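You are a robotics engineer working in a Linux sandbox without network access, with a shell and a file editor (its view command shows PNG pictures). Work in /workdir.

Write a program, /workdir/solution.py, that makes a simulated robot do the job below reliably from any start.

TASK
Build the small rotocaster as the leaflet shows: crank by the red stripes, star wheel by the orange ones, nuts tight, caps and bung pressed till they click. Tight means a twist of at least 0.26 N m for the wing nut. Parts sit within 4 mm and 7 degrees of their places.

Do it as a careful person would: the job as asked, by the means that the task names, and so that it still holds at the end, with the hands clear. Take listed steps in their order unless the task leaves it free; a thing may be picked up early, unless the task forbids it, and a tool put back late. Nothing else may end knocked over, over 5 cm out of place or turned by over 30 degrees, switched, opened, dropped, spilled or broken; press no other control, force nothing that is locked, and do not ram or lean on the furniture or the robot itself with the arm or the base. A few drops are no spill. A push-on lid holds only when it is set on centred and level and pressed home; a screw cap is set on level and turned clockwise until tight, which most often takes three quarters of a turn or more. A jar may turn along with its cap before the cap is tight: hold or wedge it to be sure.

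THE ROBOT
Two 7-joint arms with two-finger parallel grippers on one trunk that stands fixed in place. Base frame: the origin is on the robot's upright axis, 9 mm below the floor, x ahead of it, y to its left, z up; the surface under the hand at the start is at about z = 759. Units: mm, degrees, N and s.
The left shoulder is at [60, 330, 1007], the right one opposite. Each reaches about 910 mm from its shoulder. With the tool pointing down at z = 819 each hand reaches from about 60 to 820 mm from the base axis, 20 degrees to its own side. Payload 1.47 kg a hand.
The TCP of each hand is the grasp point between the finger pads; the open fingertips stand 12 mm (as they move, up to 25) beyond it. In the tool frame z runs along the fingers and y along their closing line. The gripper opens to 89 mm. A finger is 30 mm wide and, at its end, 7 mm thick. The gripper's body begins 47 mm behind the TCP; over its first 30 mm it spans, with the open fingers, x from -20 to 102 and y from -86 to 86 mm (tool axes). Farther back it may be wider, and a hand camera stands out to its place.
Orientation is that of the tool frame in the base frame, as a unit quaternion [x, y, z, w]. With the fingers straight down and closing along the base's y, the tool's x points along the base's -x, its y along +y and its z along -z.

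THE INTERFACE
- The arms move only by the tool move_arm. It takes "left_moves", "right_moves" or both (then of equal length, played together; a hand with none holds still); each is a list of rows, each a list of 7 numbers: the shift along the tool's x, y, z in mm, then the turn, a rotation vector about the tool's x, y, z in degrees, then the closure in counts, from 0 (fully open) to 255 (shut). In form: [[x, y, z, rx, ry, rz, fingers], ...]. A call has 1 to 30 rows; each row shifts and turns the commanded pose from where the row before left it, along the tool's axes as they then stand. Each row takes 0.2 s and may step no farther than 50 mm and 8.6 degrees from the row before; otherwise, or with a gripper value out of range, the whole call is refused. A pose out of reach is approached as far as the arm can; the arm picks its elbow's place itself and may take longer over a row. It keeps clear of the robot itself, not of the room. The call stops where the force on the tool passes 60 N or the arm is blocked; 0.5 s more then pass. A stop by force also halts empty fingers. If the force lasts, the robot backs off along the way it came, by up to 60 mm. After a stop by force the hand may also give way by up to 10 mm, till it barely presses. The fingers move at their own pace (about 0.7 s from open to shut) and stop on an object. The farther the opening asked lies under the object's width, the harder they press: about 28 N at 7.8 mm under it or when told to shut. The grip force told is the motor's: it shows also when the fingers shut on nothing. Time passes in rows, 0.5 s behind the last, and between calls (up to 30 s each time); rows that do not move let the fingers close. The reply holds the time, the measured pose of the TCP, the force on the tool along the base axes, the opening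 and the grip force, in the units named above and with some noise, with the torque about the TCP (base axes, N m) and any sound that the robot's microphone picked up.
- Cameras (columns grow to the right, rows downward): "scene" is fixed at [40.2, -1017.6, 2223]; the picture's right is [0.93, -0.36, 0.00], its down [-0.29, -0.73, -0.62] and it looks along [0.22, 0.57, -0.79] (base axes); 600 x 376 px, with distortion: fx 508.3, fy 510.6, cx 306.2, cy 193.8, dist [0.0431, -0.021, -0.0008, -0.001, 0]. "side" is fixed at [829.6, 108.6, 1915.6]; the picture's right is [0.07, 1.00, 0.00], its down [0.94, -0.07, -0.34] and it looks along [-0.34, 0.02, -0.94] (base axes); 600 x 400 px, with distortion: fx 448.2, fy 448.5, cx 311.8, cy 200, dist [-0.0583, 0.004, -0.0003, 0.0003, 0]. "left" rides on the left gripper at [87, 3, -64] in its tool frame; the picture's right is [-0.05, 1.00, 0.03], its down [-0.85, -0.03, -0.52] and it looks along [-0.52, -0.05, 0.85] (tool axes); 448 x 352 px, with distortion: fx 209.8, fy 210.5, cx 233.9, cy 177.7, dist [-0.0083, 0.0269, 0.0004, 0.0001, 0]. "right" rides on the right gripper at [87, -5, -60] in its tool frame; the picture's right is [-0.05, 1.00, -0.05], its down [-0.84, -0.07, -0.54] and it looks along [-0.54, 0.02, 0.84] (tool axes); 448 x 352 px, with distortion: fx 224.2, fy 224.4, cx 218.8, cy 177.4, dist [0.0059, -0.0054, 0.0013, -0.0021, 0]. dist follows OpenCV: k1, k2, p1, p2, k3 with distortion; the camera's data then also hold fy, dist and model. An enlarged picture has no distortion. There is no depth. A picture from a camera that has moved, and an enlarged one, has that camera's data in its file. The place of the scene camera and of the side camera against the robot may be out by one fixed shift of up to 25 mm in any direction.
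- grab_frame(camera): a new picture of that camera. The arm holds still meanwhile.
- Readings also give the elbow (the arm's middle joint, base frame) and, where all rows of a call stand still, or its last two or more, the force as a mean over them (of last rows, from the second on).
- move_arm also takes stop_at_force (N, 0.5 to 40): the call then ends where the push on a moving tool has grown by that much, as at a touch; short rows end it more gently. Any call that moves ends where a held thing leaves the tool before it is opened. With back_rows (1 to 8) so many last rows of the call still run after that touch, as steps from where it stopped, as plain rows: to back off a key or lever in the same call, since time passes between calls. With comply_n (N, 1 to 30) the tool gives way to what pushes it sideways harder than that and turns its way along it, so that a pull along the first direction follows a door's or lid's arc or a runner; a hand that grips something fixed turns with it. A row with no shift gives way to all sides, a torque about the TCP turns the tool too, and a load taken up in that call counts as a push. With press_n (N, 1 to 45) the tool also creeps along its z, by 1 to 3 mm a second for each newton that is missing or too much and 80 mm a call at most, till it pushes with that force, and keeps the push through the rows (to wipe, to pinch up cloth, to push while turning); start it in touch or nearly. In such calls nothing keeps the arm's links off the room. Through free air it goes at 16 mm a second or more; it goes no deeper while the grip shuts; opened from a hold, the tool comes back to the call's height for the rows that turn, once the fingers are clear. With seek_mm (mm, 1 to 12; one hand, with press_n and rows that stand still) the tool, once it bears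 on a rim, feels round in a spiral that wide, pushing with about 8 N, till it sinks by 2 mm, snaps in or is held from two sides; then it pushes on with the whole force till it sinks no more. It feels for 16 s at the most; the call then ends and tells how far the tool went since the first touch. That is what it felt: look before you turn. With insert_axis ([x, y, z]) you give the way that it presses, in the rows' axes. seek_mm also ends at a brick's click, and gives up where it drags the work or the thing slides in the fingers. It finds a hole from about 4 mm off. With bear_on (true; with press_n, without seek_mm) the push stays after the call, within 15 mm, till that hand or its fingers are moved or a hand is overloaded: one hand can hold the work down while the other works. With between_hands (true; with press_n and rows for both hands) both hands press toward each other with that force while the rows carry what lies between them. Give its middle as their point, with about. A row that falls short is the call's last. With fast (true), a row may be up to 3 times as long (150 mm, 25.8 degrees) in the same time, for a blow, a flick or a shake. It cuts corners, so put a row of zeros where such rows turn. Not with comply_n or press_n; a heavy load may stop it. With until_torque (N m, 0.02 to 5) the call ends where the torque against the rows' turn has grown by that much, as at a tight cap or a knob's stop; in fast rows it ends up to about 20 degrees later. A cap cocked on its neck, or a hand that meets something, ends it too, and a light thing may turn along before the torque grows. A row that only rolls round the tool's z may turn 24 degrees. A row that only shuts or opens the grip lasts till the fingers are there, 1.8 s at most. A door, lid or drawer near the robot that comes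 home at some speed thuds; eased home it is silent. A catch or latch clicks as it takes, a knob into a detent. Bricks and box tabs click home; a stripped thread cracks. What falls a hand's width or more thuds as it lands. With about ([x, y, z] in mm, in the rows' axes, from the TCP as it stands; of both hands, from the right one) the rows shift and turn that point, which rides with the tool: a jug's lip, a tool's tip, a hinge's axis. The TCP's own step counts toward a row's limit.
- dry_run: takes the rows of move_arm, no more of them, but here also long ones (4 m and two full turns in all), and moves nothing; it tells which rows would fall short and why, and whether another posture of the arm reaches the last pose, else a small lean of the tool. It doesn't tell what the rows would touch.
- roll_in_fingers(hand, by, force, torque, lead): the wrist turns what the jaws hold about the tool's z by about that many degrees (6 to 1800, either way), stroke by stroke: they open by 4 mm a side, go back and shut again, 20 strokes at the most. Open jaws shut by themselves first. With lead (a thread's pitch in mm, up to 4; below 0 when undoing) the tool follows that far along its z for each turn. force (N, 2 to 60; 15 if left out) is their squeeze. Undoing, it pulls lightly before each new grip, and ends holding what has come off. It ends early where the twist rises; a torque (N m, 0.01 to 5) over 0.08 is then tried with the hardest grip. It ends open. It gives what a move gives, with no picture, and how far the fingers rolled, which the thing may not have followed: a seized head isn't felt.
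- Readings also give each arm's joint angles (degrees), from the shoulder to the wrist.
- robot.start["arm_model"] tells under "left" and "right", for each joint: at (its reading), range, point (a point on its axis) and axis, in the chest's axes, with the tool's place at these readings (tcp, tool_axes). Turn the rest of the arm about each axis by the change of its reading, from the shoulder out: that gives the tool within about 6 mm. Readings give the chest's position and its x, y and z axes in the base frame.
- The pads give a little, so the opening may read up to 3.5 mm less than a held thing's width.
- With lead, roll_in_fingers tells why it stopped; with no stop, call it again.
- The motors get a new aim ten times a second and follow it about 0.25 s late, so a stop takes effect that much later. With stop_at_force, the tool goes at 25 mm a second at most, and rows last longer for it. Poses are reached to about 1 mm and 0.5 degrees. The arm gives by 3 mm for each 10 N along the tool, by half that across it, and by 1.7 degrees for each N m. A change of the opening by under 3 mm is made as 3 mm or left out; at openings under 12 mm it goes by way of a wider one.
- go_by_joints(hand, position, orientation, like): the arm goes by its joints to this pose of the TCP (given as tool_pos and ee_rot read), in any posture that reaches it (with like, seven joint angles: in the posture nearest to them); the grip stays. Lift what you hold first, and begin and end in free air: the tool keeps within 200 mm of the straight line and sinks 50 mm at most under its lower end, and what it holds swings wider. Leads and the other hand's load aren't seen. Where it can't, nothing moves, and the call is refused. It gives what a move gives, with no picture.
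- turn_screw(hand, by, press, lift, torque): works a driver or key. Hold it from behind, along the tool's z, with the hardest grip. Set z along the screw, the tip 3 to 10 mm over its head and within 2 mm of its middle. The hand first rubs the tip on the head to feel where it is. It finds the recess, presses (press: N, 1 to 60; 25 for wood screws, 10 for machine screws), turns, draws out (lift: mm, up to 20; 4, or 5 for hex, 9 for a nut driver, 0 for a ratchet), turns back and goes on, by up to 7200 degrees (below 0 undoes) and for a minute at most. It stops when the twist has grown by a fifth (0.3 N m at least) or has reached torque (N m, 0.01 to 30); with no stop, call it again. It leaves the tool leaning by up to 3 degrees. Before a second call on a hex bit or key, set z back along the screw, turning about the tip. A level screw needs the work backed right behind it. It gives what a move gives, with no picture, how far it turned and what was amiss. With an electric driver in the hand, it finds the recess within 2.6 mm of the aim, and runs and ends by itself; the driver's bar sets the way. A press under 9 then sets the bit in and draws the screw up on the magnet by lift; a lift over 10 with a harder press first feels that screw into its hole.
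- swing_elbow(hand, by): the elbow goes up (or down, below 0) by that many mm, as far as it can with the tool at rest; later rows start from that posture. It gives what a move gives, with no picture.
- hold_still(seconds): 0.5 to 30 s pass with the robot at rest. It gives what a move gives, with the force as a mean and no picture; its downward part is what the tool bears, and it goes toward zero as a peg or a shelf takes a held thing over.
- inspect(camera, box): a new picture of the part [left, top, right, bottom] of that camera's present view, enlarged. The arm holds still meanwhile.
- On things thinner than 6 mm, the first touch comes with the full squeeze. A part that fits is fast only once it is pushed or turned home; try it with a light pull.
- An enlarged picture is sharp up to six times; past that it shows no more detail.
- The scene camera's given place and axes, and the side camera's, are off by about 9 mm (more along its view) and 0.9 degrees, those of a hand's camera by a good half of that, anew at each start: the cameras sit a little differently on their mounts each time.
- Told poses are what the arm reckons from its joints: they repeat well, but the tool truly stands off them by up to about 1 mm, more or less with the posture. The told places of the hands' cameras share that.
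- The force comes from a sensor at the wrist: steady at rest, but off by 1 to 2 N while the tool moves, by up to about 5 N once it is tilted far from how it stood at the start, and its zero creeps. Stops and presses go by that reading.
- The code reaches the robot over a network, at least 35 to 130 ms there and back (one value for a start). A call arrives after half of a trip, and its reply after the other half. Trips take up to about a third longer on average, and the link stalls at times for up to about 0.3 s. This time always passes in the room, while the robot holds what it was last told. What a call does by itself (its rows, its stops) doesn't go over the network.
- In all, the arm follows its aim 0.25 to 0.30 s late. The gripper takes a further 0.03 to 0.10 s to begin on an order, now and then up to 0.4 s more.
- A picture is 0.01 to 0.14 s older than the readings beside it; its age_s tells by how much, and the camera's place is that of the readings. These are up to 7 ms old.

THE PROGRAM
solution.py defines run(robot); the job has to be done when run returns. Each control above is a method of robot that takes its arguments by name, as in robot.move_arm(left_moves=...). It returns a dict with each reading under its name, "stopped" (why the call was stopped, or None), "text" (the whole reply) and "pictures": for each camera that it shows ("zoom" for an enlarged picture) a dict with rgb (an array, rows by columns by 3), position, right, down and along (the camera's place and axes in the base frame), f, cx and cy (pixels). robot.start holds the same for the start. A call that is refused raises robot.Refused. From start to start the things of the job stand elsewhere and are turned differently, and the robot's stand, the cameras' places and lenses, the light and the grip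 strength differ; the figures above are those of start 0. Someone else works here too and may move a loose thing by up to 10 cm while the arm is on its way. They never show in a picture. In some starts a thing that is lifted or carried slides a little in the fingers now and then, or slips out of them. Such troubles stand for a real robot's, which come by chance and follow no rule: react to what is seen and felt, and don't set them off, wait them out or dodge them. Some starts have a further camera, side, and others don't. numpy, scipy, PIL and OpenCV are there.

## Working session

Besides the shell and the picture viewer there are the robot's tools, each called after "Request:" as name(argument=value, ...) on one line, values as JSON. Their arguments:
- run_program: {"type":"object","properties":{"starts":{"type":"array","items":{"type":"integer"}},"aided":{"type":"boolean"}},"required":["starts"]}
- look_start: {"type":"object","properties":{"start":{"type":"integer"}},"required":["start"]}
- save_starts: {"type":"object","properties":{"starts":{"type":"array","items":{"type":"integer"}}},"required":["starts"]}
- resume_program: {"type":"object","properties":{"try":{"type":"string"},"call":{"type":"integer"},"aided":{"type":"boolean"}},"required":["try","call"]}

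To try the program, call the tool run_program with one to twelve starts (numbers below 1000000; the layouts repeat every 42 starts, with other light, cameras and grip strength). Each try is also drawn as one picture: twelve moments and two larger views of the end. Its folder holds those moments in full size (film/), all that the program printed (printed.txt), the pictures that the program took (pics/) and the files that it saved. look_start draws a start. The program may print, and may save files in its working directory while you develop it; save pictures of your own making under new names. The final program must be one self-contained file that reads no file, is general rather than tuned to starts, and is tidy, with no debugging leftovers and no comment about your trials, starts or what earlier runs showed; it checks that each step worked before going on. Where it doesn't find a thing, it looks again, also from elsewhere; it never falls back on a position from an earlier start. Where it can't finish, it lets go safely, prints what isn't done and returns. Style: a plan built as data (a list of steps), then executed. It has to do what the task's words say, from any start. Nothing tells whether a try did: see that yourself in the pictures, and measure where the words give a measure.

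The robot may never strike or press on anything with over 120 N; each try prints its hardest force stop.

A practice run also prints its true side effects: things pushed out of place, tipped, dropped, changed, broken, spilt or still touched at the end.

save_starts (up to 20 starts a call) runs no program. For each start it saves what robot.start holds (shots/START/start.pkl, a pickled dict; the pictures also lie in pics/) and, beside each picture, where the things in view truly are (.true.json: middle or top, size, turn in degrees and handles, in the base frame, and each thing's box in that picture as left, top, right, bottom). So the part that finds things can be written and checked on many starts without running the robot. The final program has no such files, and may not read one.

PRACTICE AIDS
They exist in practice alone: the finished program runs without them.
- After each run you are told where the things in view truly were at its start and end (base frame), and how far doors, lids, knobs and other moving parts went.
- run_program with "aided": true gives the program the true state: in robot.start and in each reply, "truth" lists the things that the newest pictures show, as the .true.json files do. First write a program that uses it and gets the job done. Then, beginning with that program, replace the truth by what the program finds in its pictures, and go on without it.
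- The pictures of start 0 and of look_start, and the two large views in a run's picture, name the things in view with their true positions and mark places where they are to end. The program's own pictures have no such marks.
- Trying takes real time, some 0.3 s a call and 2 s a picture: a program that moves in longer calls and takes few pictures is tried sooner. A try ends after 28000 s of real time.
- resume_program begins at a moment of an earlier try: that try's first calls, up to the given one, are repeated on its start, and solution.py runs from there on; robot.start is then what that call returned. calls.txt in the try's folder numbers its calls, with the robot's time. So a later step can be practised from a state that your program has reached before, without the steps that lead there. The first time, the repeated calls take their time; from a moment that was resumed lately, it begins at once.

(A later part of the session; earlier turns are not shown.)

```bash
cd /workdir && ls && ls runs 2>/dev/null | tail -12; cat dev/lg.sh; wc -l src/*.py
```

```text
dev
pics
runs
shots
solution.py
src
start0
032_start43
032_start45
032_start47
032_start53
032_start54
032_start55
033_start56
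033_start57
033_start58
033_start59
033_start60
033_start61
#!/bin/bash
# lg.sh run from to   (labels, or call numbers)
f=/workdir/runs/$1/log.txt
if [[ $2 =~ ^[0-9]+$ ]]; then awk -v a=$2 -v b=${3:-99999} '{c=substr($2,2)+0; if(c>=a&&c<=b)print}' $f; else awk "/STATE $2/,/STATE ${3:-zzz}/" $f; fi | sed -E "s/stop_at_force/saf/; s/stopped in row ([0-9]+) \((left|right) hand\): the force on the tool changed[^[{]*/TOUCH /; s/ +/ /g; s/'//g; s/\[ /[/g; s/ \]/]/g; s/^\[[0-9]+s /[/; s/move //; s/ -> / /; s/(go_b .).*/\1/; s/press_n: ([0-9]+)[.0-9]*/p\1/; s/([ [-])0\./\1./g" | cut -c1-200
   233 src/a_geometry.py
   101 src/b_parts.py
   204 src/c_vision.py
   215 src/cc_spotting.py
   339 src/d_arm.py
   193 src/e_bench.py
   352 src/f_survey.py
   214 src/g_planning.py
   309 src/h_handling.py
   187 src/hh_finishing.py
   113 src/i_plan.py
  2460 total
```

```bash
cd /workdir && dev/lg.sh 033_start56 1300 1430 | cut -c1-200 | head -150
```

```text
[c1305 p222] DROP bung [694. -478. 888.]
[c1306 p222] r {} {heard: thud} [694.5 -477.7 924.7] F [.7 . .3] M [.02 .12 .] g 23.1
[c1307 p222] PRINT bung: the bung was dropped
[c1309 p222] (state)
[c1311 p222] go_b r
[c1313 p223] go_b r
[c1315 p224] go_b r
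[c1316 p225] cand bung True (0.22, [683, -578, 774]) (0.14, [493, -262, 776]) (0.14, [493, -262, 776]) (0.14, [610, -248, 776])
[c1317 p225] go_b r
[c1319 p226] go_b r
[c1321 p227] go_b r
[c1322 p228] examine bung .12 [698.7 -557.5 807.7] [-.38 .92 -.08]
[c1323 p228] go_b r
[c1325 p229] go_b r
[c1326 p230] examine bung .27 [493.6 -251. 779.5] [.91 -.41 .07]
[c1327 p230] go_b r
[c1329 p231] go_b r
[c1331 p232] go_b r
[c1333 p233] go_b r
[c1335 p234] go_b r
[c1337 p235] go_b r
[c1339 p235] go_b l
[c1341 p236] go_b l
[c1343 p237] go_b l
[c1345 p238] go_b l
[c1347 p239] go_b l
[c1348 p240] cand bung True (0.25, [683, -579, 774]) (0.15, [619, -251, 776]) (0.14, [492, -241, 772]) (0.13, [492, -250, 776])
[c1349 p240] go_b l
[c1350 p240] go_b r
[c1352 p241] go_b r
[c1354 p242] go_b r
[c1355 p243] examine bung .24 [624.4 -243.3 772.2] [.88 .37 -.29]
[c1356 p243] go_b r
[c1358 p244] go_b r
[c1360 p245] go_b r
[c1362 p246] go_b r
[c1364 p247] go_b r
[c1366 p248] go_b r
[c1367 p248] go_b l
[c1369 p249] go_b l
[c1371 p250] go_b l
[c1373 p251] go_b l
[c1375 p252] go_b l
[c1376 p253] cand bung True (0.26, [683, -579, 774]) (0.17, [620, -248, 776]) (0.14, [492, -241, 772]) (0.13, [491, -226, 776])
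[c1377 p253] go_b l
[c1378 p253] go_b r
[c1380 p254] go_b r
[c1381 p255] examine bung .3 [489.8 -238. 780.7] [.26 -.84 .48]
[c1381 p255] cand bung True (0.0, [681, -576, 774])
[c1382 p255] go_b r
[c1384 p256] go_b r
[c1386 p257] go_b r
[c1388 p258] go_b r
[c1390 p259] go_b r
[c1392 p260] go_b r
[c1393 p260] go_b l
[c1395 p261] go_b l
[c1397 p262] go_b l
[c1399 p263] go_b l
[c1401 p264] go_b l
[c1402 p265] cand bung True (0.17, [680, -579, 774]) (0.07, [618, -255, 776]) (0.06, [491, -243, 772]) (0.05, [492, -244, 776])
[c1403 p265] go_b l
[c1404 p265] go_b r
[c1406 p266] go_b r
[c1408 p267] go_b r
[c1409 p268] examine bung .11 [699.3 -557.2 805.] [.71 .7 -.11]
[c1410 p268] go_b r
[c1412 p269] go_b r
[c1414 p270] go_b r
[c1416 p271] go_b r
[c1418 p272] go_b r
[c1420 p273] go_b r
[c1421 p273] go_b l
[c1423 p274] go_b l
[c1425 p275] go_b l
[c1427 p276] go_b l
[c1429 p277] go_b l
[c1430 p278] cand bung True (0.16, [681, -580, 774]) (0.11, [637, -246, 776]) (0.1, [617, -249, 776]) (0.06, [492, -243, 772])
[c1430 p278] PRINT bung: no bung lies so that it can be taken
```

```bash
cd /workdir && ls runs/033_start56 | head; tail -30 runs/033_start56/printed.txt | cut -c1-300; cat dev/show.py | head -40
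```

```text
calls.txt
data.pkl
film
film.png
log.txt
pics
printed.txt
rgb.bin
solution.py
start.pkl
c264 inner frame: the inner frame was dropped
c598 crank: the crank was dropped
c639 crank: the crank isn't where it was
c836 first wing nut: the wing nut was dropped
c864 first wing nut: the wing nut has slipped out of the fingers
c1040 second wing nut: the wing nut was dropped
c1065 second wing nut: the wing nut has slipped out of the fingers
c1307 bung: the bung was dropped
c1430 bung: no bung lies so that it can be taken
c1474 bung: no bung lies so that it can be taken
c1518 bung: no bung lies so that it can be taken
c1562 bung: no bung lies so that it can be taken
c1606 bung: no bung lies so that it can be taken
c1650 bung: no bung lies so that it can be taken
c1653 Not done: bung
c1653 real 3368 cpu 386 pics 378
from off import *
def show(run,idx,out='/tmp/s.png',k=1.5,cols=3,raw=False):
    D,S=data(f'/workdir/runs/{run}'); sc=S[-1]['scale']; sh={}; ims=[]
    def shape(n):
        if n not in sh: sh[n]=Shape(LEAFLET) if n=='leaflet' else Shape(SOLIDS[n],sc)
        return sh[n]
    for i in idx:
        d=D[i-1]; v=mkview(d); v.mount=d['cal']; last={}
        for n,T,U in d['fits']:
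            if n in SOLIDS: last[n]=U
        items=[] if raw else [(shape(n),U) for n,U in last.items()]
        im=overlay(v,items,k*448/v.size[0]); cv2.putText(im,f'p{i}',(4,18),0,.6,(0,255,255),2); ims.append(im)
    h=max(i.shape[0] for i in ims); w=max(i.shape[1] for i in ims); cols=min(cols,len(ims)); rows=-(-len(ims)//cols)
    M=np.zeros((rows*h,cols*w,3),np.uint8)
    for j,im in enumerate(ims): M[j//cols*h:j//cols*h+im.shape[0],j%cols*w:j%cols*w+im.shape[1]]=im
    cv2.imwrite(out,M)
if __name__=='__main__':
    a=sys.argv[2:]; o={}
    for x in [x for x in a if '=' in x]: o[x.split('=')[0]]=eval(x.split('=')[1])
    show(sys.argv[1],[int(x) for x in a if '=' not in x],**o)
```

```bash
cd /workdir && cat src/f_survey.py
```

```text
# ---------------------------------------------------------------------------
# Looking over the bench
# ---------------------------------------------------------------------------

# Where the cameras look down from, each as (x, y to the arm's own side, roll).
FIRST_LOOK = [(350, 500, -45), (600, 575, 45), (550, 425, -90), (600, 125, -90), (500, 125, -45)]
SECOND_LOOK = [(450, 550, 90), (720, 450, -45), (700, 220, 0), (450, 275, 0), (350, 80, 45)]
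# Close views, each as (roll, lean sideways, lean outward).
CLOSE_LOOKS = [(-90, 18, -8), (0, 0, -38), (90, -18, -8)]
CALIBRATION_LOOKS = [(-135, 0, 0), (-90, 32, 0), (-45, 0, -15), (0, 0, -40), (45, -32, 0), (90, 0, 20), (135, 0, -10)]
TALL_PARTS = ["inner frame", "rest", "upright"]
CREDIBLE, FAINT = 0.36, 0.12
TUMBLES = sorted(Rotation.create_group("O").as_matrix(), key=np.trace, reverse=True)


def looking_down(arm, eye, roll):
    """The tool pose that has the camera at the eye, or as near as it gets, looking about straight down."""
    R = turn(Z * (heading(eye - arm.shoulder) + arm.outward * roll)) @ tool_axes(0, Y * -30)
    return arm.within_reach(arm.with_camera_at(eye, R))


def look_over(bench, places):
    views = []
    for arm in sorted(bench.arms, key=lambda arm: arm is not bench.active):
        arm.set_gap(0)
        for x, y, roll in places:
            bench.travel(arm, looking_down(arm, np.array([x, y * arm.outward, bench.table + 440]), roll))
            views.append(arm.picture())
    return views


def ranked(shape, poses, views, screens, kind):
    """(merit, pose) for each of the poses once it is fitted to all views; the best comes first."""
    results, slack = [], 5 + shape.radius / 12
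    for T in poses:
        T = fit(shape, T, views, on_table(0.6 * slack, min(10, 400 / shape.radius)), screens, slack)
        usual = max(T[2, :3] @ R @ up for R in kind.symmetry for up in kind.ups) > 0.95
        results.append((merit(shape, T, views, screens) * (1 if usual else 0.85), T))
    return sorted(results, key=lambda result: -result[0])


def calibrate(bench, views, caution):
    """Fits the board's place, the kit's size, the table's height, the cameras' mounts and the joints' errors together.

    The greater the caution, the nearer the table stays to its height so far, and the arms to what is told of them.
    """
    board, sightings = bench.placed["board"], []
    for view in views:
        T, screens = board.pose, bench.screens(board)
        for slack in (25, 8):
            T = fit(board.shape, T, [view], np.array([1, 1, 1, 0.1, 0.1, 0.1]) * slack / 2.5, screens, slack)
        points = board.shape.points[visible_edges(view, board.shape, T, screens)[0]]
        if len(points) > 350 and support(board.shape, T, [view], screens) > 0.68:
            weight = view.grain(board.middle) / (0.2 + 0.001 * np.linalg.norm(view.eye - board.middle))
            sightings.append((view, points[::30] / bench.scale, view.project(carry(T, points[::30])), weight))
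    spread = np.r_[40, 40, 12, 10, 0.2, np.tile([5, 5, 6, 0.5, 0.5, 0.5] + [0.004] * 7, 2)]

    def unpack(x):
        x = x * spread
        arms = {arm: (nudged(arm.told_mount, own[:6]), own[6:]) for arm, own in zip(bench.arms, x[5:].reshape(2, -1))}
        return nudged(board.pose, [*x[:3], 0, 0, x[3]]), bench.scale + x[4], arms

    def camera(view, mount, joint_errors):
        return nudged(view.told, view.jacobian @ joint_errors) @ mount

    def misses(x):
        T, scale, arms = unpack(x)
        return np.concatenate([x * caution] + [
            (view.project(carry(T, points * scale), camera(view, *arms[view.arm])) - pixels).ravel() * weight
            for view, points, pixels, weight in sightings])

    rough = least_squares(misses, 0 * spread, loss="soft_l1", x_scale="jac", max_nfev=30).x
    best = least_squares(misses, rough, loss="cauchy", f_scale=2, x_scale="jac", max_nfev=15).x
    board.pose, bench.scale, arms = unpack(best)
    board.shape, bench.table = bench.shape("board"), board.pose[2, 3]
    for arm in bench.arms:
        arm.adopt(*arms[arm])
    for view in views:
        view.carrier, view.mount = camera(view, np.eye(4), view.arm.joint_errors), view.arm.mount


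def find_board(bench, views):
    """Finds the board while neither its size nor the table's height is known."""
    shape, kind, best = bench.shape("board"), Kind(1, "red", SINGLE), (0.25, None, None)
    for view in sorted(views, key=lambda view: -(view.palette["wood"] * view.palette.over_table).sum())[:4]:
        for T in distinct(spot(view, shape, kind, [Z], [bench.table], []), shape, kind, 3):
            for slack in (25, 10):
                T = fit(shape, T, [view], [slack / 2, slack / 2, slack, 0.5, 0.5, 2], slack=slack)
            best = max(best, (merit(shape, T, [view], []), T, view.eye), key=lambda entry: entry[0])
    _, T, eye = best
    if T is not None:
        bench.scale = (eye[2] - bench.table) / (eye[2] - T[2, 3])
        T = pose(eye + (T[:3, 3] - eye) * bench.scale, turn(Z * heading(T[:3, 0])))
        bench.placed["board"] = bench.add("board", T)
        calibrate(bench, views, caution=3)
    return T is not None


def map_table(bench, views):
    """Notes where bare table was seen."""
    points = cell_points(bench.table)
    for view in views:
        pixels = view.project(points)
        bare = view.palette["table"] * view.palette.over_table * ~blind(view, [])
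        bench.bare = np.maximum(bench.bare, sample(bare, pixels) * view.shows(pixels))


def find_leaflet(bench, views):
    """Finds the leaflet, and its size, by the gap that its foot leaves in the bare table."""
    map_table(bench, views)
    evidence, best = np.float32(bench.bare > 0.5), (-np.inf,)
    paint(evidence, footprint(bench.placed["board"]), 0.6)
    for yaw, size in itertools.product(range(-30, 31, 2), np.arange(0.9, 1.11, 0.02)):
        offsets = np.dstack([*(np.indices((121, 121)) - 60) * CELL]) @ turn(Z * yaw)[:2, :2] / size
        ahead, beside = offsets[..., 0], np.abs(offsets[..., 1]) - 207
        foot = (ahead > 0) & (ahead < 180) & (beside < 0)
        zones = [(-1, foot), (-0.5, foot & (ahead < 30)), (-0.5, foot & (ahead < 90) & (beside > -30)),
                 (1, (np.abs(ahead + 15) < 15) & (beside < 0)), (1, (np.abs(ahead - 45) < 45) & (np.abs(beside - 15) < 15))]
        scores = cv2.filter2D(evidence, -1, sum(weight * zone / zone.sum() for weight, zone in zones))
        best = max(best, (*cv2.minMaxLoc(scores)[1::2], yaw, size))
    _, at, yaw, bench.leaflet_size = best
    T = pose(cell_points(bench.table)[at[::-1]], turn(Z * yaw))
    bench.add("leaflet", fit(bench.shape("leaflet"), T, views, on_table(4, 1), bench.screens(), 7))


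def find_rack(bench, views):
    shape, kind, screens = bench.shape("full rack"), Kind(1, "wood", SINGLE), bench.screens()
    trials = [trial for view in views for trial in spot(view, shape, kind, [Z], [bench.table], screens)]
    for score, T in ranked(shape, distinct(trials, shape, kind, 4), views, screens, kind)[:1]:
        if score > CREDIBLE:
            bench.add("rack", T)


def candidates(bench, name, views, thorough=False):
    """(merit, pose) for all that looks like this part and is no other known thing; the best comes first."""
    shape, kind, outline, results = bench.shape(name), KINDS[name], bench.table_outline(), []
    for rack in bench.named("rack"):
        places = [rack.pose @ bench.sized(T) for part, T in RACK_PLACES if part == name]
        results += [(1.3 * score, T) for score, T in ranked(shape, places, views, bench.screens(), kind)]
    if thorough or sum(score > CREDIBLE for score, _ in results) < kind.count:
        grounds = [(bench.table, ())] + [(bench.table + 21 * bench.scale, [bench.placed["board"]])] * thorough
        for level, ground in grounds:
            screens, ups = bench.screens(*ground), kind.ups + kind.odd_ups * thorough
            trials = [(score, T) for view in views for score, T in spot(view, shape, kind, ups, [level], screens)
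                      if on_board(bench, carry(T, shape.middle)) == bool(ground)
                      and cv2.pointPolygonTest(outline, carry(T, shape.middle)[:2].tolist(), False) > 0]
            results += ranked(shape, distinct(trials, shape, kind, 4 * kind.count + 3), views, bench.screens(), kind)
    return sorted([(score * trust(bench, carry(T, shape.middle)), T) for score, T in results],
                  key=lambda result: -result[0])


def on_board(bench, point):
    board = bench.placed["board"]
    return bool((np.abs(carry(inverse(board.pose), point)) < board.shape.vertices.max(0))[:2].all())


def trust(bench, point):
    """How far to believe that a part lies there: less among the board's many edges, and after each letdown."""
    return 0.6 ** (on_board(bench, point) + sum(np.linalg.norm(point - other) < 25 for other in bench.letdowns))


def missing(bench):
    return [name for name, kind in KINDS.items() if len(bench.named(name)) < kind.count]


def is_new(bench, name, T):
    middle = carry(T, bench.shape(name).middle)
    return name in missing(bench) and all(
        np.linalg.norm(middle - other.middle) > min(other.shape.radius, 40) for other in bench.named(name))


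def find_parts(bench, views, names):
    """Adds the parts that the views show and that are not known yet."""
    if not bench.named("rack"):
        find_rack(bench, views)
    for name in names:
        for score, T in candidates(bench, name, views):
            if score > CREDIBLE and is_new(bench, name, T):
                bench.add(name, T)


def close_ups(bench, arm, points, looks, distance, margin):
    """Yields enlarged pictures of the points from several sides."""
    middle, obstacles = (points.min(0) + points.max(0)) / 2, bench.obstacles()
    arm.set_gap(0)
    for roll, sideways, outward in looks:
        R = turn(Z * arm.bearing(pose(middle))) @ tool_axes(roll, (sideways, outward, 0))
        T = arm.with_camera_at(middle - distance * R @ unit([-0.3, 0, 1]), R)
        for _ in range(2):
            T = arm.within_reach(T)
            T = shifted(T, Z * obstacles.rise(arm, shifted(T, -12 * Z), hand_points(0)))
        if arm.posture(T) is not None:
            bench.travel(arm, T)
            yield arm.look(points, margin)


def take_bearings(bench, least_support):
    """Calibrates the hand cameras on the board; returns the views of the whole bench, or None if they don't agree."""
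    bench.forget()
    views = look_over(bench, FIRST_LOOK)
    if not find_board(bench, views):
        views += look_over(bench, SECOND_LOOK)
        if not find_board(bench, views):
            return None
    find_leaflet(bench, views)
    find_parts(bench, views, TALL_PARTS)
    board = bench.placed["board"]
    close = [view for arm in sorted(bench.arms, key=lambda arm: arm is not bench.active)
             for view in close_ups(bench, arm, board.corners, CALIBRATION_LOOKS, 170, 1.0)]
    for caution in (1, 0.25):
        calibrate(bench, views + close, caution)
    return views if support(board.shape, board.pose, close, bench.screens(board)) > least_support else None


def survey(bench):
    """Finds everything on the bench."""
    for arm in bench.arms:
        arm.move(shifted(arm.aim, Z * max(1080 - arm.aim[2, 3], 1)))
        arm.rejoin(arm.parking)
    views = take_bearings(bench, 0.7) or take_bearings(bench, 0.55) or take_bearings(bench, 0.35)
    if not views:
        raise Trouble("the base board can't be made out")
    del bench.things[1:]
    find_leaflet(bench, views)
    find_parts(bench, views, KINDS)
    for thing in bench.things:
        if thing.name in KINDS:
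            paint(bench.bare, footprint(thing, 15), 1)
    for name in missing(bench):
        views += search(bench, name, views)


def nearest_arm(bench, point):
    return min(bench.arms, key=lambda arm: np.linalg.norm(point - arm.shoulder) - 120 * (arm is bench.active))


def guesses(thing):
    """Yields poses round the thing's own, which may be bettered meanwhile: on each of its faces, and shaken."""
    random, middle = np.random.default_rng(0), pose(thing.shape.middle)
    for _ in range(3):
        yield from [thing.pose @ middle @ pose(R=R) @ inverse(middle) for R in TUMBLES]
        for wildness in [0.1, 0.3, 1, 1, 3, 3] * 6:
            shake = random.normal(0, np.repeat([6 * min(wildness, 1), 40 * wildness], 3))
            yield nudged(thing.pose @ middle, shake) @ inverse(middle)


def examine(bench, thing):
    """Looks at a thing from several sides and works out how it lies, be that askew; returns the merit of that."""
    shape, screens, best, hope = thing.shape, bench.screens(thing), 0.0, 0.05
    around = thing.middle + (shape.radius + 25) * np.vstack([np.eye(3), -np.eye(3)])
    views = list(close_ups(bench, nearest_arm(bench, thing.middle), around, CLOSE_LOOKS, 150 + shape.radius, 1.3))
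    for count, T in enumerate(guesses(thing), 1):
        for slack in (10, 3):
            T = fit(shape, T, views, np.repeat([0.4, 25 / shape.radius], 3) * slack, screens, slack)
        score = merit(shape, T, views, screens)
        hope = max(hope, score)
        if score > best and carry(T, shape.vertices)[:, 2].min() > bench.table - 3:
            best, thing.pose = score, T
        if hope < count / 480 or (count >= len(TUMBLES) and best > CREDIBLE
                                  and support(shape, thing.pose, views, screens) > 0.75):
            break
    thing.examined = True
    return best * min(support(shape, thing.pose, views, screens) / 0.62, 1) ** 2


def blue_spread(view, drawing):
    """How far the blue in the leaflet's view from above spreads across the page and up it, or None."""
    across, up = np.meshgrid(np.arange(-85, 85, 0.5), np.arange(-60, 60, 0.5))
    logs = np.log(sample(cv2.GaussianBlur(view.rgb, (0, 0), 1), view.project(
        carry(drawing, np.dstack([across, up, 0 * up])))) + 8)
    brightness, blueness = logs.mean(-1), logs[..., 2] - logs[..., 0]
    paper = brightness > np.percentile(brightness, 75)
    brightness, blueness = brightness - np.median(brightness[paper]), blueness - np.median(blueness[paper])
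    inked = cv2.morphologyEx(np.uint8(brightness < -0.35), cv2.MORPH_OPEN, np.ones((11, 11)))
    for left, low, width, height, area in cv2.connectedComponentsWithStats(inked)[2][1:]:
        if 150 < width < 270 and 105 < height < 170 and area > 0.7 * width * height:
            inside = cv2.blur(blueness, (5, 5))[low + 4:low + height - 4, left + 4:left + width - 20]
            blue = np.argwhere(inside > max(0.15, 0.4 * inside.max()))
            return blue.std(0)[::-1] if len(blue) > 60 else None
    return None


def read_leaflet(bench):
    """Which caps the leaflet shows on the uprights, and which on the outer frame."""
    leaflet = bench.named("leaflet")[0]
    drawing = leaflet.pose @ np.diag([*[bench.leaflet_size] * 3, 1]) @ TOP_VIEW
    arms = sorted(bench.arms, key=lambda arm: arm is not nearest_arm(bench, drawing[:3, 3]))
    for (lean, aside), arm in itertools.product([(25, 0), (35, 25), (35, -25), (10, 0)], arms):
        R = turn(Z * (heading(leaflet.pose[:3, 0]) + aside)) @ tool_axes(arm.outward * 90, Y * -(lean + 15))
        T = bench.over(arm, arm.with_camera_at(drawing[:3, 3] - 400 * R @ unit([-0.3, 0, 1]), R), 0)
        if arm.posture(T) is not None:
            arm.set_gap(0)
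            bench.travel(arm, T)
            spread = blue_spread(arm.look(carry(drawing, box(170, 120, 1).vertices), 1.05), drawing)
            if spread is not None and spread.max() > max(3 * spread.min(), 30):
                return ("blue cap", "black cap") if spread[0] > spread[1] else ("black cap", "blue cap")
    raise Trouble("the leaflet can't be read")


def take_stock(bench, views, sought=None):
    """Follows the loose things that the views show to have left their places, but for the sought ones."""
    for thing in bench.present():
        screens = bench.screens(thing)
        plain = [view for view in views if exposure(view, thing.shape, thing.pose, screens) > 0.4]
        if plain and not thing.host and thing.name in KINDS:
            T = fit(thing.shape, thing.pose, plain, on_table(3), screens, 6)
            if support(thing.shape, T, plain, screens) < 0.4 and merit(thing.shape, T, plain, screens) < 0.25:
                bench.things.remove(thing)
    find_parts(bench, views, [name for name in missing(bench) if name != sought])


def search(bench, name, known_views=(), near=None):
    """Searches for a part, first near where it was last; returns the new views."""
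    views, rejected = [], []
    for places in (None, SECOND_LOOK, FIRST_LOOK):
        if name not in missing(bench):
            break
        if places:
            views += look_over(bench, places)
        elif near is not None:
            ground = [*near[:2], bench.table] + 200 * np.array([X, -X, Y, -Y])
            views += close_ups(bench, nearest_arm(bench, near), ground, CLOSE_LOOKS, 400, 3)
        if views:
            take_stock(bench, views, name)
        found = candidates(bench, name, [*known_views, *views], thorough=True)
        tried = len(rejected)
        for score, T in found:
            middle = carry(T, bench.shape(name).middle)
            fresh = all(np.linalg.norm(middle - point) > 20 for point in rejected)
            if score > FAINT and fresh and len(rejected) < tried + 2 and is_new(bench, name, T):
                thing = bench.add(name, T)
                if examine(bench, thing) > CREDIBLE * (1.4 if on_board(bench, middle) else 1):
                    continue
                thing.pose, thing.examined = T, False
                if score < CREDIBLE:
                    bench.things.remove(thing)
                    rejected.append(middle)
    bench.letdowns += rejected
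    return views


def find_build(bench):
    """Finds the board again, with all that is built on it."""
    board, kind = bench.placed["board"], Kind(1, "red", SINGLE)
    views = list(close_ups(bench, nearest_arm(bench, board.middle), board.corners, CLOSE_LOOKS, 450, 3))
    trials = [trial for view in views for trial in spot(view, board.shape, kind, [Z], [board.corners[:, 2].min()], [])]
    score, T = ranked(board.shape, [board.pose, *distinct(trials, board.shape, kind, 4)], views, [], kind)[0]
    if score < FAINT:
        raise Trouble("the base board can't be made out")
    bench.shift(board, T)
    board.examined = True
    take_stock(bench, views)
```

```bash
cd /workdir/dev && python3 show.py 033_start56 223 224 225 226 227 228 k=1 cols=3
```

```text
(no output)
```

View /tmp/s.png

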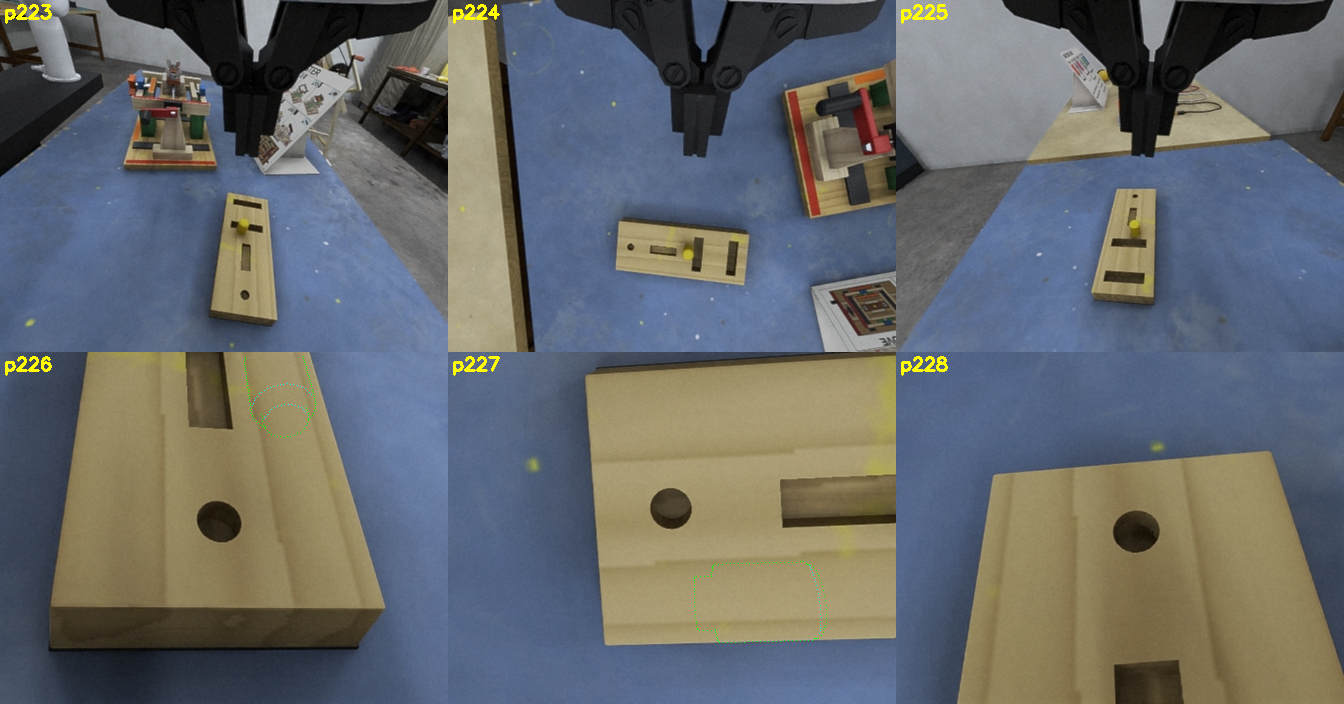

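```bash
cd /workdir && dev/lg.sh 033_start59 1385 1402 | grep -v go_b; dev/lg.sh 033_start61 1302 1320 | grep -v go_b; cat src/b_parts.py; cat src/cc_spotting.py
```

```text
[c1387 p269] DROP bung [777. -373. 878.]
[c1388 p269] r {} {heard: thud} [775.2 -372.2 918.4] F [-.3 .3 -.4] M [-.07 -.03 .01] g 23.2
[c1389 p269] PRINT bung: the bung was dropped
[c1391 p269] (state)
[c1398 p272] cand bung True (0.05, [781, -435, 779])
[c1304 p216] DROP bung [664. -208. 906.]
[c1305 p216] r {} {heard: thud} [661.7 -208.6 942.9] F [-.1 .5 -.7] M [-.06 -.04 .] g 24.1
[c1306 p216] PRINT bung: the bung was dropped
[c1308 p216] (state)
[c1315 p219] cand bung True (0.27, [679, -332, 775]) (0.17, [583, -94, 773]) (0.16, [442, -94, 777]) (0.15, [445, -116, 777])
# ---------------------------------------------------------------------------
# The kit, at its nominal size
# ---------------------------------------------------------------------------


def fork(floor, y, colour):
    """The two prongs of an open bearing."""
    outline = [(4.4, floor), (14, floor), (14, floor + 9), (6.4, floor + 9), (4.4, floor + 7)]
    return mirrored("x", prism("y", outline, y, colour))


def axles(axis, root, drive):
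    """A frame's stub axles; the one toward `drive` (+1 or -1) has a collar and a square end."""
    def stub(diameter, start, end, sign=drive):
        return rod(axis, diameter, (sign * start, sign * end), "steel", at=(0, 18))

    square, tip = rectangle(8, (14, 22)), rectangle(5, (15.5, 20.5))
    start, shoulder, collar, plain_end = root
    return [stub(14, start, shoulder), stub(14, start, shoulder, -drive), stub(8, shoulder, collar),
            stub(8, shoulder, plain_end, -drive), stub(11, collar, collar + 4),
            loft(axis, {drive * (collar + 4): square, drive * (collar + 20): square, drive * (collar + 22): tip},
                 "steel")]


SOLIDS = {
    "board": [
        box(339.8, 219.6, (3.4, 21), "wood",
            holes=[*mirrored("y", box(81, (49.6, 86.6), (9, 21))), rod("z", 14.5, (7, 21), at=(22, 0))]),
        *mirrored("x", box((74.4, 106.7), 202.3, (21, 25), "slate"),
                  box((111.3, 148.9), 95.4, (21, 43), "pale", holes=[box((122.4, 137.8), 60.7, (21, 43))])),
        box((152.2, 167.3), 212.3, (21, 21.3), "red"), box(120.6, (-106.4, -92), (21, 21.3), "orange")],
    "rack": [box(230, 90, (0, 26), "wood",
                 holes=[box((-55.3, -7), 15.3, (18, 26)), box((22, 38), 61.5, (8, 26)), box((82, 98), 61.5, (8, 26))])],
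    "peg": [lathed("z", {0: 12, 1: 14.1, 46.2: 14.1, 47.2: 12.1}, "ochre")],
    "rest": [box(79.6, 35.6, (0, 118.6), "green")],
    "upright": [
        prism("y", [(-30, 0), (30, 0), (30, 46), (14, 124), (-14, 124), (-30, 46)], (-7.5, 7.5), "pale"),
        box(28, 15, (124, 133), "pale"), *fork(133, (-7.5, 7.5), "pale")],
    "outer frame": [
        *mirrored("x", box((99.4, 113.6), 170.2, (0, 27.6), "pale")),
        *mirrored("y", box(198.8, (71.1, 85.1), (0, 13.8), "pale"), *fork(13.8, (71.1, 85.1), "white")),
        box((100.3, 112.7), 166.4, (27.6, 27.9), "red"), *axles("x", (113.6, 120.8, 139, 141), 1)],
    "inner frame": [
        *mirrored("x", box((63.2, 75.2), 116.2, (0, 13.8), "pale"),
                  lathed("z", {13.8: 6, 67.5: 6, 69: 4}, "steel", at=(50.2, 0))),
        *mirrored("y", box(126.4, (46.1, 58.2), (0, 25.6), "pale")),
        box(126.4, 68, (0, 13.8), "wood", holes=[box(71, 55.2, (6, 13.8))]),
        box(122.4, (-57.3, -47), (25.6, 25.9), "orange"), *axles("y", (58.2, 68.5, 87, 88), -1)],
    "crank": [box((0, 15.6), 17.8, 17.8, "red", holes=[prism("x", rectangle(8.4, 8.4), (0, 15.6))]),
              box((9, 15.6), (-61.4, -8.9), 17.8, "red"), rod("x", 17.8, (15.6, 52.8), "black", at=(-52, 0))],
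    "star wheel": [
        box(18, 14, 18, "orange", holes=[prism("y", rectangle(8.5, 8.5), (-7, 7))]),
        *mirrored("x", *mirrored("z", prism("y", [(9, 4.8), (21.2, 17), (17, 21.2), (4.8, 9)], (-7, 7),
                                            "orange")))],
    "lower mould": [
        box(69.8, 53.8, (0, 21.8), "white", holes=[rod("z", 34.8, (8, 21.8))]),
        *mirrored("x", *mirrored("y", lathed("z", {21.8: 8.8, 27: 5.3}, "white", at=(27, 19))))],
    "upper mould": [box(69.8, 53.8, (0, 21.8), "white",
                        holes=[rod("z", 13, (14, 21.8)), rod("z", 34.8, (0, 14))])],
    "batten": [box(128, 32, (0, 10), "brown",
                   holes=[rod("z", 20.8, (0, 10)), *mirrored("x", rod("z", 7, (0, 10), at=(50.2, 0)))])],
    "wing nut": [
        rod("z", 19.4, (0, 2.2), "steel", holes=[rod("z", 6.7, (0, 2.2))]),
        rod("z", 13.3, (2.2, 10.2), "steel", holes=[rod("z", 6.7, (2.2, 10.2))]),
        *mirrored("x", prism("y", [(5.3, 2), (12.3, 4.4), (18.7, 10.9), (18.7, 17.9), (16.2, 21.4), (10.4, 21.4),
                                   (5.3, 10)], (-1.55, 1.55), "steel"))],
    "bung": [rod("z", 12.4, (-5, 0), "yellow"), lathed("z", {0: 18, 24.1: 18, 26.2: 14}, "yellow")],
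}
SOLIDS.update({colour + " cap": [box(38.6, 14.2, (8, 19.8), colour),
                                 *mirrored("x", box((14.5, 19.3), 14.2, (0, 8), colour))]
               for colour in ("blue", "black")})
IN_RACK = [("upright", pose((x, 0, 8), turn(Z * 90))) for x in (30, 90)] + [("bung", pose((-90, 0, 28)))]
SOLIDS["full rack"] = SOLIDS["rack"] + [solid.moved(T) for name, T in IN_RACK for solid in SOLIDS[name]]
RACK_PLACES = IN_RACK + [("star wheel", pose((-31, 0, 39.7)))]
SOLIDS["leaflet"] = [prism("y", [(0, 0), (4, 0), (139, 290), (135, 290)], (-207, 207), "paper"),
                     box((4, 188), 414, (0, 2), "paper")]
# The leaflet's drawing of the finished job from above: x runs to its right, y up the page.
TOP_VIEW = pose((22, -134, 47), np.column_stack([-Y, unit([135, 0, 290]), unit([-290, 0, 135])]))

# For each kind of thing: how many there are, the colour it is spotted by, the turns that leave it
# unchanged, the axes that point up as it is laid out, and those that may do so after a fall.
ROUND = [turn(Z * a) for a in range(0, 360, 30)]
SINGLE, HALF_TURN = ROUND[:1], ROUND[::6]
BRICK = [A @ B for A in HALF_TURN for B in (np.eye(3), turn(X * 180))]
Kind = collections.namedtuple("Kind", "count colour symmetry ups odd_ups", defaults=([Z], []))
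KINDS = {
    "outer frame": Kind(1, "red", SINGLE),
    "inner frame": Kind(1, "orange", SINGLE),
    "rest": Kind(2, "green", BRICK, [Z], [Y, X]),
    "upright": Kind(2, "pale", HALF_TURN, [Z], [Y, unit([6, 0, -1])]),
    "bung": Kind(1, "yellow", ROUND, [Z], [X, -Z]),
    "batten": Kind(1, "brown", BRICK, [Z], [Y]),
    "crank": Kind(1, "red", SINGLE, [Z], [-Z, unit([1, -0.17, 0])]),
    "star wheel": Kind(1, "orange", [A @ turn(Y * a) for A in BRICK for a in (0, 90)], [Z, Y]),
    "upper mould": Kind(1, "white", HALF_TURN, [Z], [Y, X, -Z]),
    "lower mould": Kind(1, "white", HALF_TURN, [Z], [Y, X, -Z]),
    "peg": Kind(1, "ochre", [A @ B for A in ROUND for B in BRICK[:2]], [Z], [X]),
    "blue cap": Kind(2, "blue", HALF_TURN, [Z, Y], [X, -Z]),
    "black cap": Kind(2, "black", HALF_TURN, [Z, Y], [X, -Z]),
    "wing nut": Kind(2, "steel", HALF_TURN, [Z], [unit([0, 1, -0.41])]),
}
# ---------------------------------------------------------------------------
# Spotting things by their colours
# ---------------------------------------------------------------------------

# As logarithms of ratios to the blue table: redness, blueness, their spread, least and most brightness.
COLOURS = {
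    "table": (0, 0, 0.045, -0.45, 0.2), "blue": (-0.27, 0.3, 0.13, -1.3, 0.4),
    "green": (-0.38, -0.54, 0.18, -1.2, 0.6), "red": (0.9, -0.2, 0.18, -1, 0.5),
    "orange": (0.62, -0.8, 0.17, -0.7, 0.7), "brown": (0.55, -0.53, 0.14, -1, 0.2),
    "ochre": (0.27, -0.8, 0.17, -0.8, 0.8), "yellow": (0.22, -1.1, 0.2, -0.8, 0.8),
    "wood": (0.24, -0.58, 0.15, -0.5, 0.8), "pale": (0.18, -0.32, 0.11, -0.3, 1.1),
    "white": (0.13, -0.2, 0.08, -0.1, 1.2), "paper": (0.17, -0.27, 0.14, -0.3, 1.2),
    "slate": (0.12, -0.19, 0.07, -0.6, 0.1), "black": (0.1, -0.14, 0.08, -2, -0.35),
    "steel": (0.1, -0.13, 0.09, 0.25, 1.5)}
RIVALS = {"table": [], "orange": ["wood"], "brown": ["wood"]}


def tints(rgb):
    """Each pixel's redness, blueness and brightness against the table's."""
    logs = np.log(cv2.GaussianBlur(rgb, (0, 0), 0.7) + 8)
    tint = np.dstack([logs[..., 0] - logs[..., 1], logs[..., 2] - logs[..., 1], logs.mean(-1)])
    blueness = tint[..., 1] - tint[..., 0]
    table = (blueness > 0.1) & (blueness < 0.55) & (tint[..., 2] > 3.9)
    usual = tint - [-0.12, 0.15, np.median(tint[..., 2]) - 0.4]
    for _ in range(2):
        if table.mean() < 0.02:
            return usual
        tint -= np.median(tint[table], axis=0)
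        table = (np.abs(tint) < [0.06, 0.06, 0.5]).all(-1)
    coarse = cv2.resize(np.dstack([tint * table[..., None], table]), None, None, 0.125, 0.125, cv2.INTER_AREA)
    local = cv2.resize(cv2.GaussianBlur(coarse, (0, 0), 5), table.shape[::-1])
    return tint - local[..., :3] / (local[..., 3:] + 0.02)


class Palette(dict):
    """For each colour, how much every pixel of a view looks like it rather than like the table."""

    def __init__(self, view):
        self.tint, self.blank = tints(view.rgb), view.rgb.max(-1) == 0
        self.contrast = (np.array(np.gradient(np.sqrt(view.light), axis=(0, 1))) ** 2).sum((0, 3))
        table = cv2.erode(np.uint8(cv2.blur(self["table"], (7, 7)) > 0.6), np.ones((13, 13)))
        if table.any():
            paint(table, np.argwhere(table)[:, ::-1], 1)
        self.over_table = table > 0

    def likeness(self, colour):
        red, blue, spread, dark, bright = COLOURS[colour]
        redness, blueness, brightness = self.tint.transpose(2, 0, 1)
        beyond = (brightness - np.clip(brightness, dark, bright)) / 0.12
        if colour == "steel":  # it may mirror something dark, but glints all the same
            glint = cv2.blur(np.hypot(*np.gradient(brightness)), (3, 3))
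            beyond *= np.clip((0.09 - glint) / 0.05, 0, 1)
        return np.exp(-(((redness - red) ** 2 + (blueness - blue) ** 2) / spread ** 2 + beyond ** 2) / 2)

    def __missing__(self, colour):
        own = self.likeness(colour)
        rivals = sum(self.likeness(other) for other in RIVALS.get(colour, ["table"]))
        self[colour] = (1.12 * own / (own + rivals + 0.12)).astype(np.float32)
        return self[colour]


def hull(pixels):
    return cv2.convexHull(np.rint(pixels * 8).astype(np.int32))


def paint(canvas, pixels, value):
    cv2.fillConvexPoly(canvas, hull(pixels), value, shift=3)


def covered(view, screens):
    """The pixels that show any of the screens."""
    canvas = np.zeros(view.size[::-1], np.uint8)
    for shape, T in screens:
        key = (shape, T.tobytes(), view.pose.tobytes())
        if key not in view.outlines:
            pixels = np.clip(view.project(carry(T, shape.vertices)), -5000, 5000)
            ahead = (carry(T, shape.vertices) - view.eye) @ view.pose[:3, 2] > 0
            view.outlines[key] = [hull(pixels[span]) for span in shape.spans if ahead[span].any()]
        for outline in view.outlines[key]:
            cv2.fillConvexPoly(canvas, outline, 1, shift=3)
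    return cv2.dilate(canvas, np.ones((5, 5))) > 0


def blind(view, screens):
    """The pixels in which nothing new can be seen."""
    return covered(view, [*view.screens, *screens]) | view.palette.blank


def concealed(view, shape, T, screens):
    """The pixels that are blind, or in which screens stand before the shape at T."""
    index, pixels, _, _ = visible_edges(view, shape, T, most=150)
    points, hidden = carry(T, shape.points[index]), blind(view, [])
    free = unhidden(points + 2 * unit(view.eye - points), view.eye, screens)
    if not free.all():
        rows, columns = np.nonzero(covered(view, screens) & covered(view, [(shape, T)]))
        hidden[rows, columns] |= ~free[cKDTree(pixels).query(np.c_[columns, rows])[1]]
    return hidden


class Matcher:
    """Compares drawings of a shape with the colours of a view whose pixels are `grain` mm wide."""
    BORDER, UNSEEN = 100, 0.3

    def __init__(self, view, shape, hidden, grain):
        zoom = np.clip(3 * grain / np.sqrt(shape.radius), 0.1, 1)
        self.view, self.shape, self.zoom = view, shape, zoom
        self.colours = sorted({solid.colour for solid in shape.solids})
        maps = [view.palette[colour] for colour in self.colours]
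        maps = [np.where(hidden, np.float32(self.UNSEEN), m) for m in maps + [np.max(maps, axis=0)]]
        self.maps = [np.pad(cv2.resize(m, None, None, zoom, zoom, cv2.INTER_AREA), self.BORDER,
                            constant_values=self.UNSEEN) for m in maps]

    def best(self, T, reach):
        """How well the shape can be made to match by moving it up to `reach` pixels, and its pose then."""
        points = carry(T, self.shape.vertices)
        pixels = (np.clip(self.view.project(points), -5000, 5000) + 0.5) * self.zoom - 0.5 + self.BORDER
        reach = int(reach * self.zoom)
        low = np.maximum(pixels.min(0) - 3, reach).astype(int)
        high = np.minimum(pixels.max(0) + 5, np.array(self.maps[0].shape[::-1]) - reach).astype(int)
        if (high - low < 3).any():
            return 0.0, T
        labels = np.zeros((high - low)[::-1] * 3, np.uint8)
        corners = (pixels - low) * 3 + 1
        for i in np.argsort(np.maximum.reduceat(points[:, 2], [span.start for span in self.shape.spans])):
            paint(labels, corners[self.shape.spans[i]], self.colours.index(self.shape.solids[i].colour) + 1)
        labels = labels[1::3, 1::3]
        areas = [labels == i + 1 for i in range(len(self.colours))]
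        weights = np.sqrt([area.sum() + 1e-6 for area in areas])
        areas.append((cv2.dilate(labels, np.ones((5, 5))) > 0) & (labels == 0))
        window = tuple(slice(a - reach, b + reach) for a, b in zip(low[::-1], high[::-1]))
        scores = sum(cv2.matchTemplate(m[window], np.float32(area * weight / max(area.sum(), 1)), cv2.TM_CCORR)
                     for m, area, weight in zip(self.maps, areas, [*weights / weights.sum(), -0.6]))
        _, score, _, at = cv2.minMaxLoc(scores)
        middle = carry(T, self.shape.middle)
        moved = self.view.on_level(self.view.project(middle) + (np.array(at) - reach) / self.zoom, middle[2])
        return score, shifted(T, moved - middle)


def blobs(view, colour, hidden):
    """Yields the centre, half the extent and the area, in pixels, of each patch of a colour."""
    mask = (view.palette[colour] > 0.5) & view.palette.over_table & ~hidden
    joined = cv2.morphologyEx(mask.astype(np.uint8), cv2.MORPH_CLOSE, np.ones((3, 3)))
    _, _, stats, centres = cv2.connectedComponentsWithStats(joined)
    for i in np.argsort(-stats[1:, 4])[:6] + 1:
        yield centres[i], stats[i, 2:4].max() / 2, stats[i, 4]


def attitudes(up, symmetry, step):
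    """The distinct ways, `step` degrees apart, in which a thing can lie with this axis up."""
    level = turn(X * 180) if up[2] < -0.99 else turn(unit(np.cross(up, Z)) * angle(up, Z))
    folds = sum(angle(R @ up, up) < 1 for R in symmetry)
    return [turn(Z * yaw) @ level for yaw in np.arange(0, 360 / folds if folds < 12 else 1, step)]


def explained(view, shape, T, hidden, *rivals):
    """The share of the contrast within the shape's outline, here or at rival poses, that its edges account for."""
    pixels = visible_edges(view, shape, T)[1]
    rows, columns = np.nonzero(covered(view, [(shape, U) for U in (T, *rivals)]) & ~hidden)
    if not len(rows) or not len(pixels):
        return 0.0
    near = 1.5 + shape.spacing / 2 / view.grain(carry(T, shape.middle))
    distances = cKDTree(pixels).query(np.c_[columns, rows], distance_upper_bound=near)[0]
    contrast = view.palette.contrast[rows, columns]
    return contrast @ (distances < near) / (contrast.sum() + 1e-6)


def exposure(view, shape, T, screens):
    """From 0 to 1, how plainly the view would show the shape at T."""
    points = carry(T, shape.skin[::len(shape.skin) // 60 + 1])
    pixels = view.project(points)
    shown = view.shows(pixels) & (sample(view.rgb, pixels).max(-1) > 0)
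    return (shown & unhidden(points, view.eye, [*view.screens, *screens])).mean() ** 3 if shown.mean() > 0.2 else 0.0


def merit(shape, T, views, screens):
    """From 0 to 1, how well the views bear out that the shape stands at T."""
    total, weights = 0.0, 0.1
    for view in views:
        weight = exposure(view, shape, T, screens)
        if weight > 0.01:
            hidden = concealed(view, shape, T, screens)
            colours = Matcher(view, shape, hidden, view.grain(carry(T, shape.middle))).best(T, 0)[0]
            edges = support(shape, T, [view], screens) * explained(view, shape, T, hidden)
            total, weights = total + weight * np.sqrt(max(colours, 0) * edges), weights + weight
    return total / weights


def spot(view, shape, kind, ups, levels, screens):
    """Yields (score, pose) for what may be this shape, lying at one of the levels with one of the axes up."""
    hidden = blind(view, screens)
    marks = np.vstack([solid.vertices for solid in shape.solids if solid.colour == kind.colour])
    mark, least_area = (marks.min(0) + marks.max(0)) / 2, np.prod(np.sort(np.ptp(marks, axis=0))[1:]) / 12
    for centre, extent, area in blobs(view, kind.colour, hidden):
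        grain = view.grain(view.on_level(centre, levels[0]))
        if area * grain ** 2 < least_area:
            continue
        matcher, trials = Matcher(view, shape, hidden, grain), []
        for floor, up in itertools.product(levels, ups):
            for R in attitudes(up, kind.symmetry, np.clip(800 / shape.radius, 6, 15)):
                height = floor - ((shape.vertices - mark) @ R[2]).min()
                T = pose(view.on_level(centre, height) - R @ mark, R)
                trials.append(matcher.best(T, min(extent, 60) + 0.3 * shape.radius / grain))
        least = max(0.2, max(score for score, _ in trials) - 0.15)
        yield from (trial for trial in trials if trial[0] > least)


def distinct(trials, shape, kind, most):
    """The poses of the best (score, pose) trials, leaving out near repeats and crowds at one place."""
    kept = []
    for _, T in sorted(trials, key=lambda trial: -trial[0]):
        near = [U for U in kept if np.linalg.norm(carry(T, shape.middle) - carry(U, shape.middle)) < shape.radius / 2]
        alike = any(np.trace(U[:3, :3].T @ T[:3, :3] @ R) > 2.8 for U in near for R in kind.symmetry)
        if len(kept) < most and len(near) < 4 and not alike:
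            kept.append(T)
    return kept
```

```bash
cd /workdir/dev && python3 show.py 033_start59 270 271 272 k=1 cols=3 && cp /tmp/s.png /tmp/s1.png && python3 show.py 033_start61 217 218 219 k=1 cols=3 && python3 -c "
import cv2,numpy as np
cv2.imwrite('/tmp/s.png',np.vstack([cv2.imread('/tmp/s1.png'),cv2.imread('/tmp/s.png')]))"
```

```text
(no output)
```

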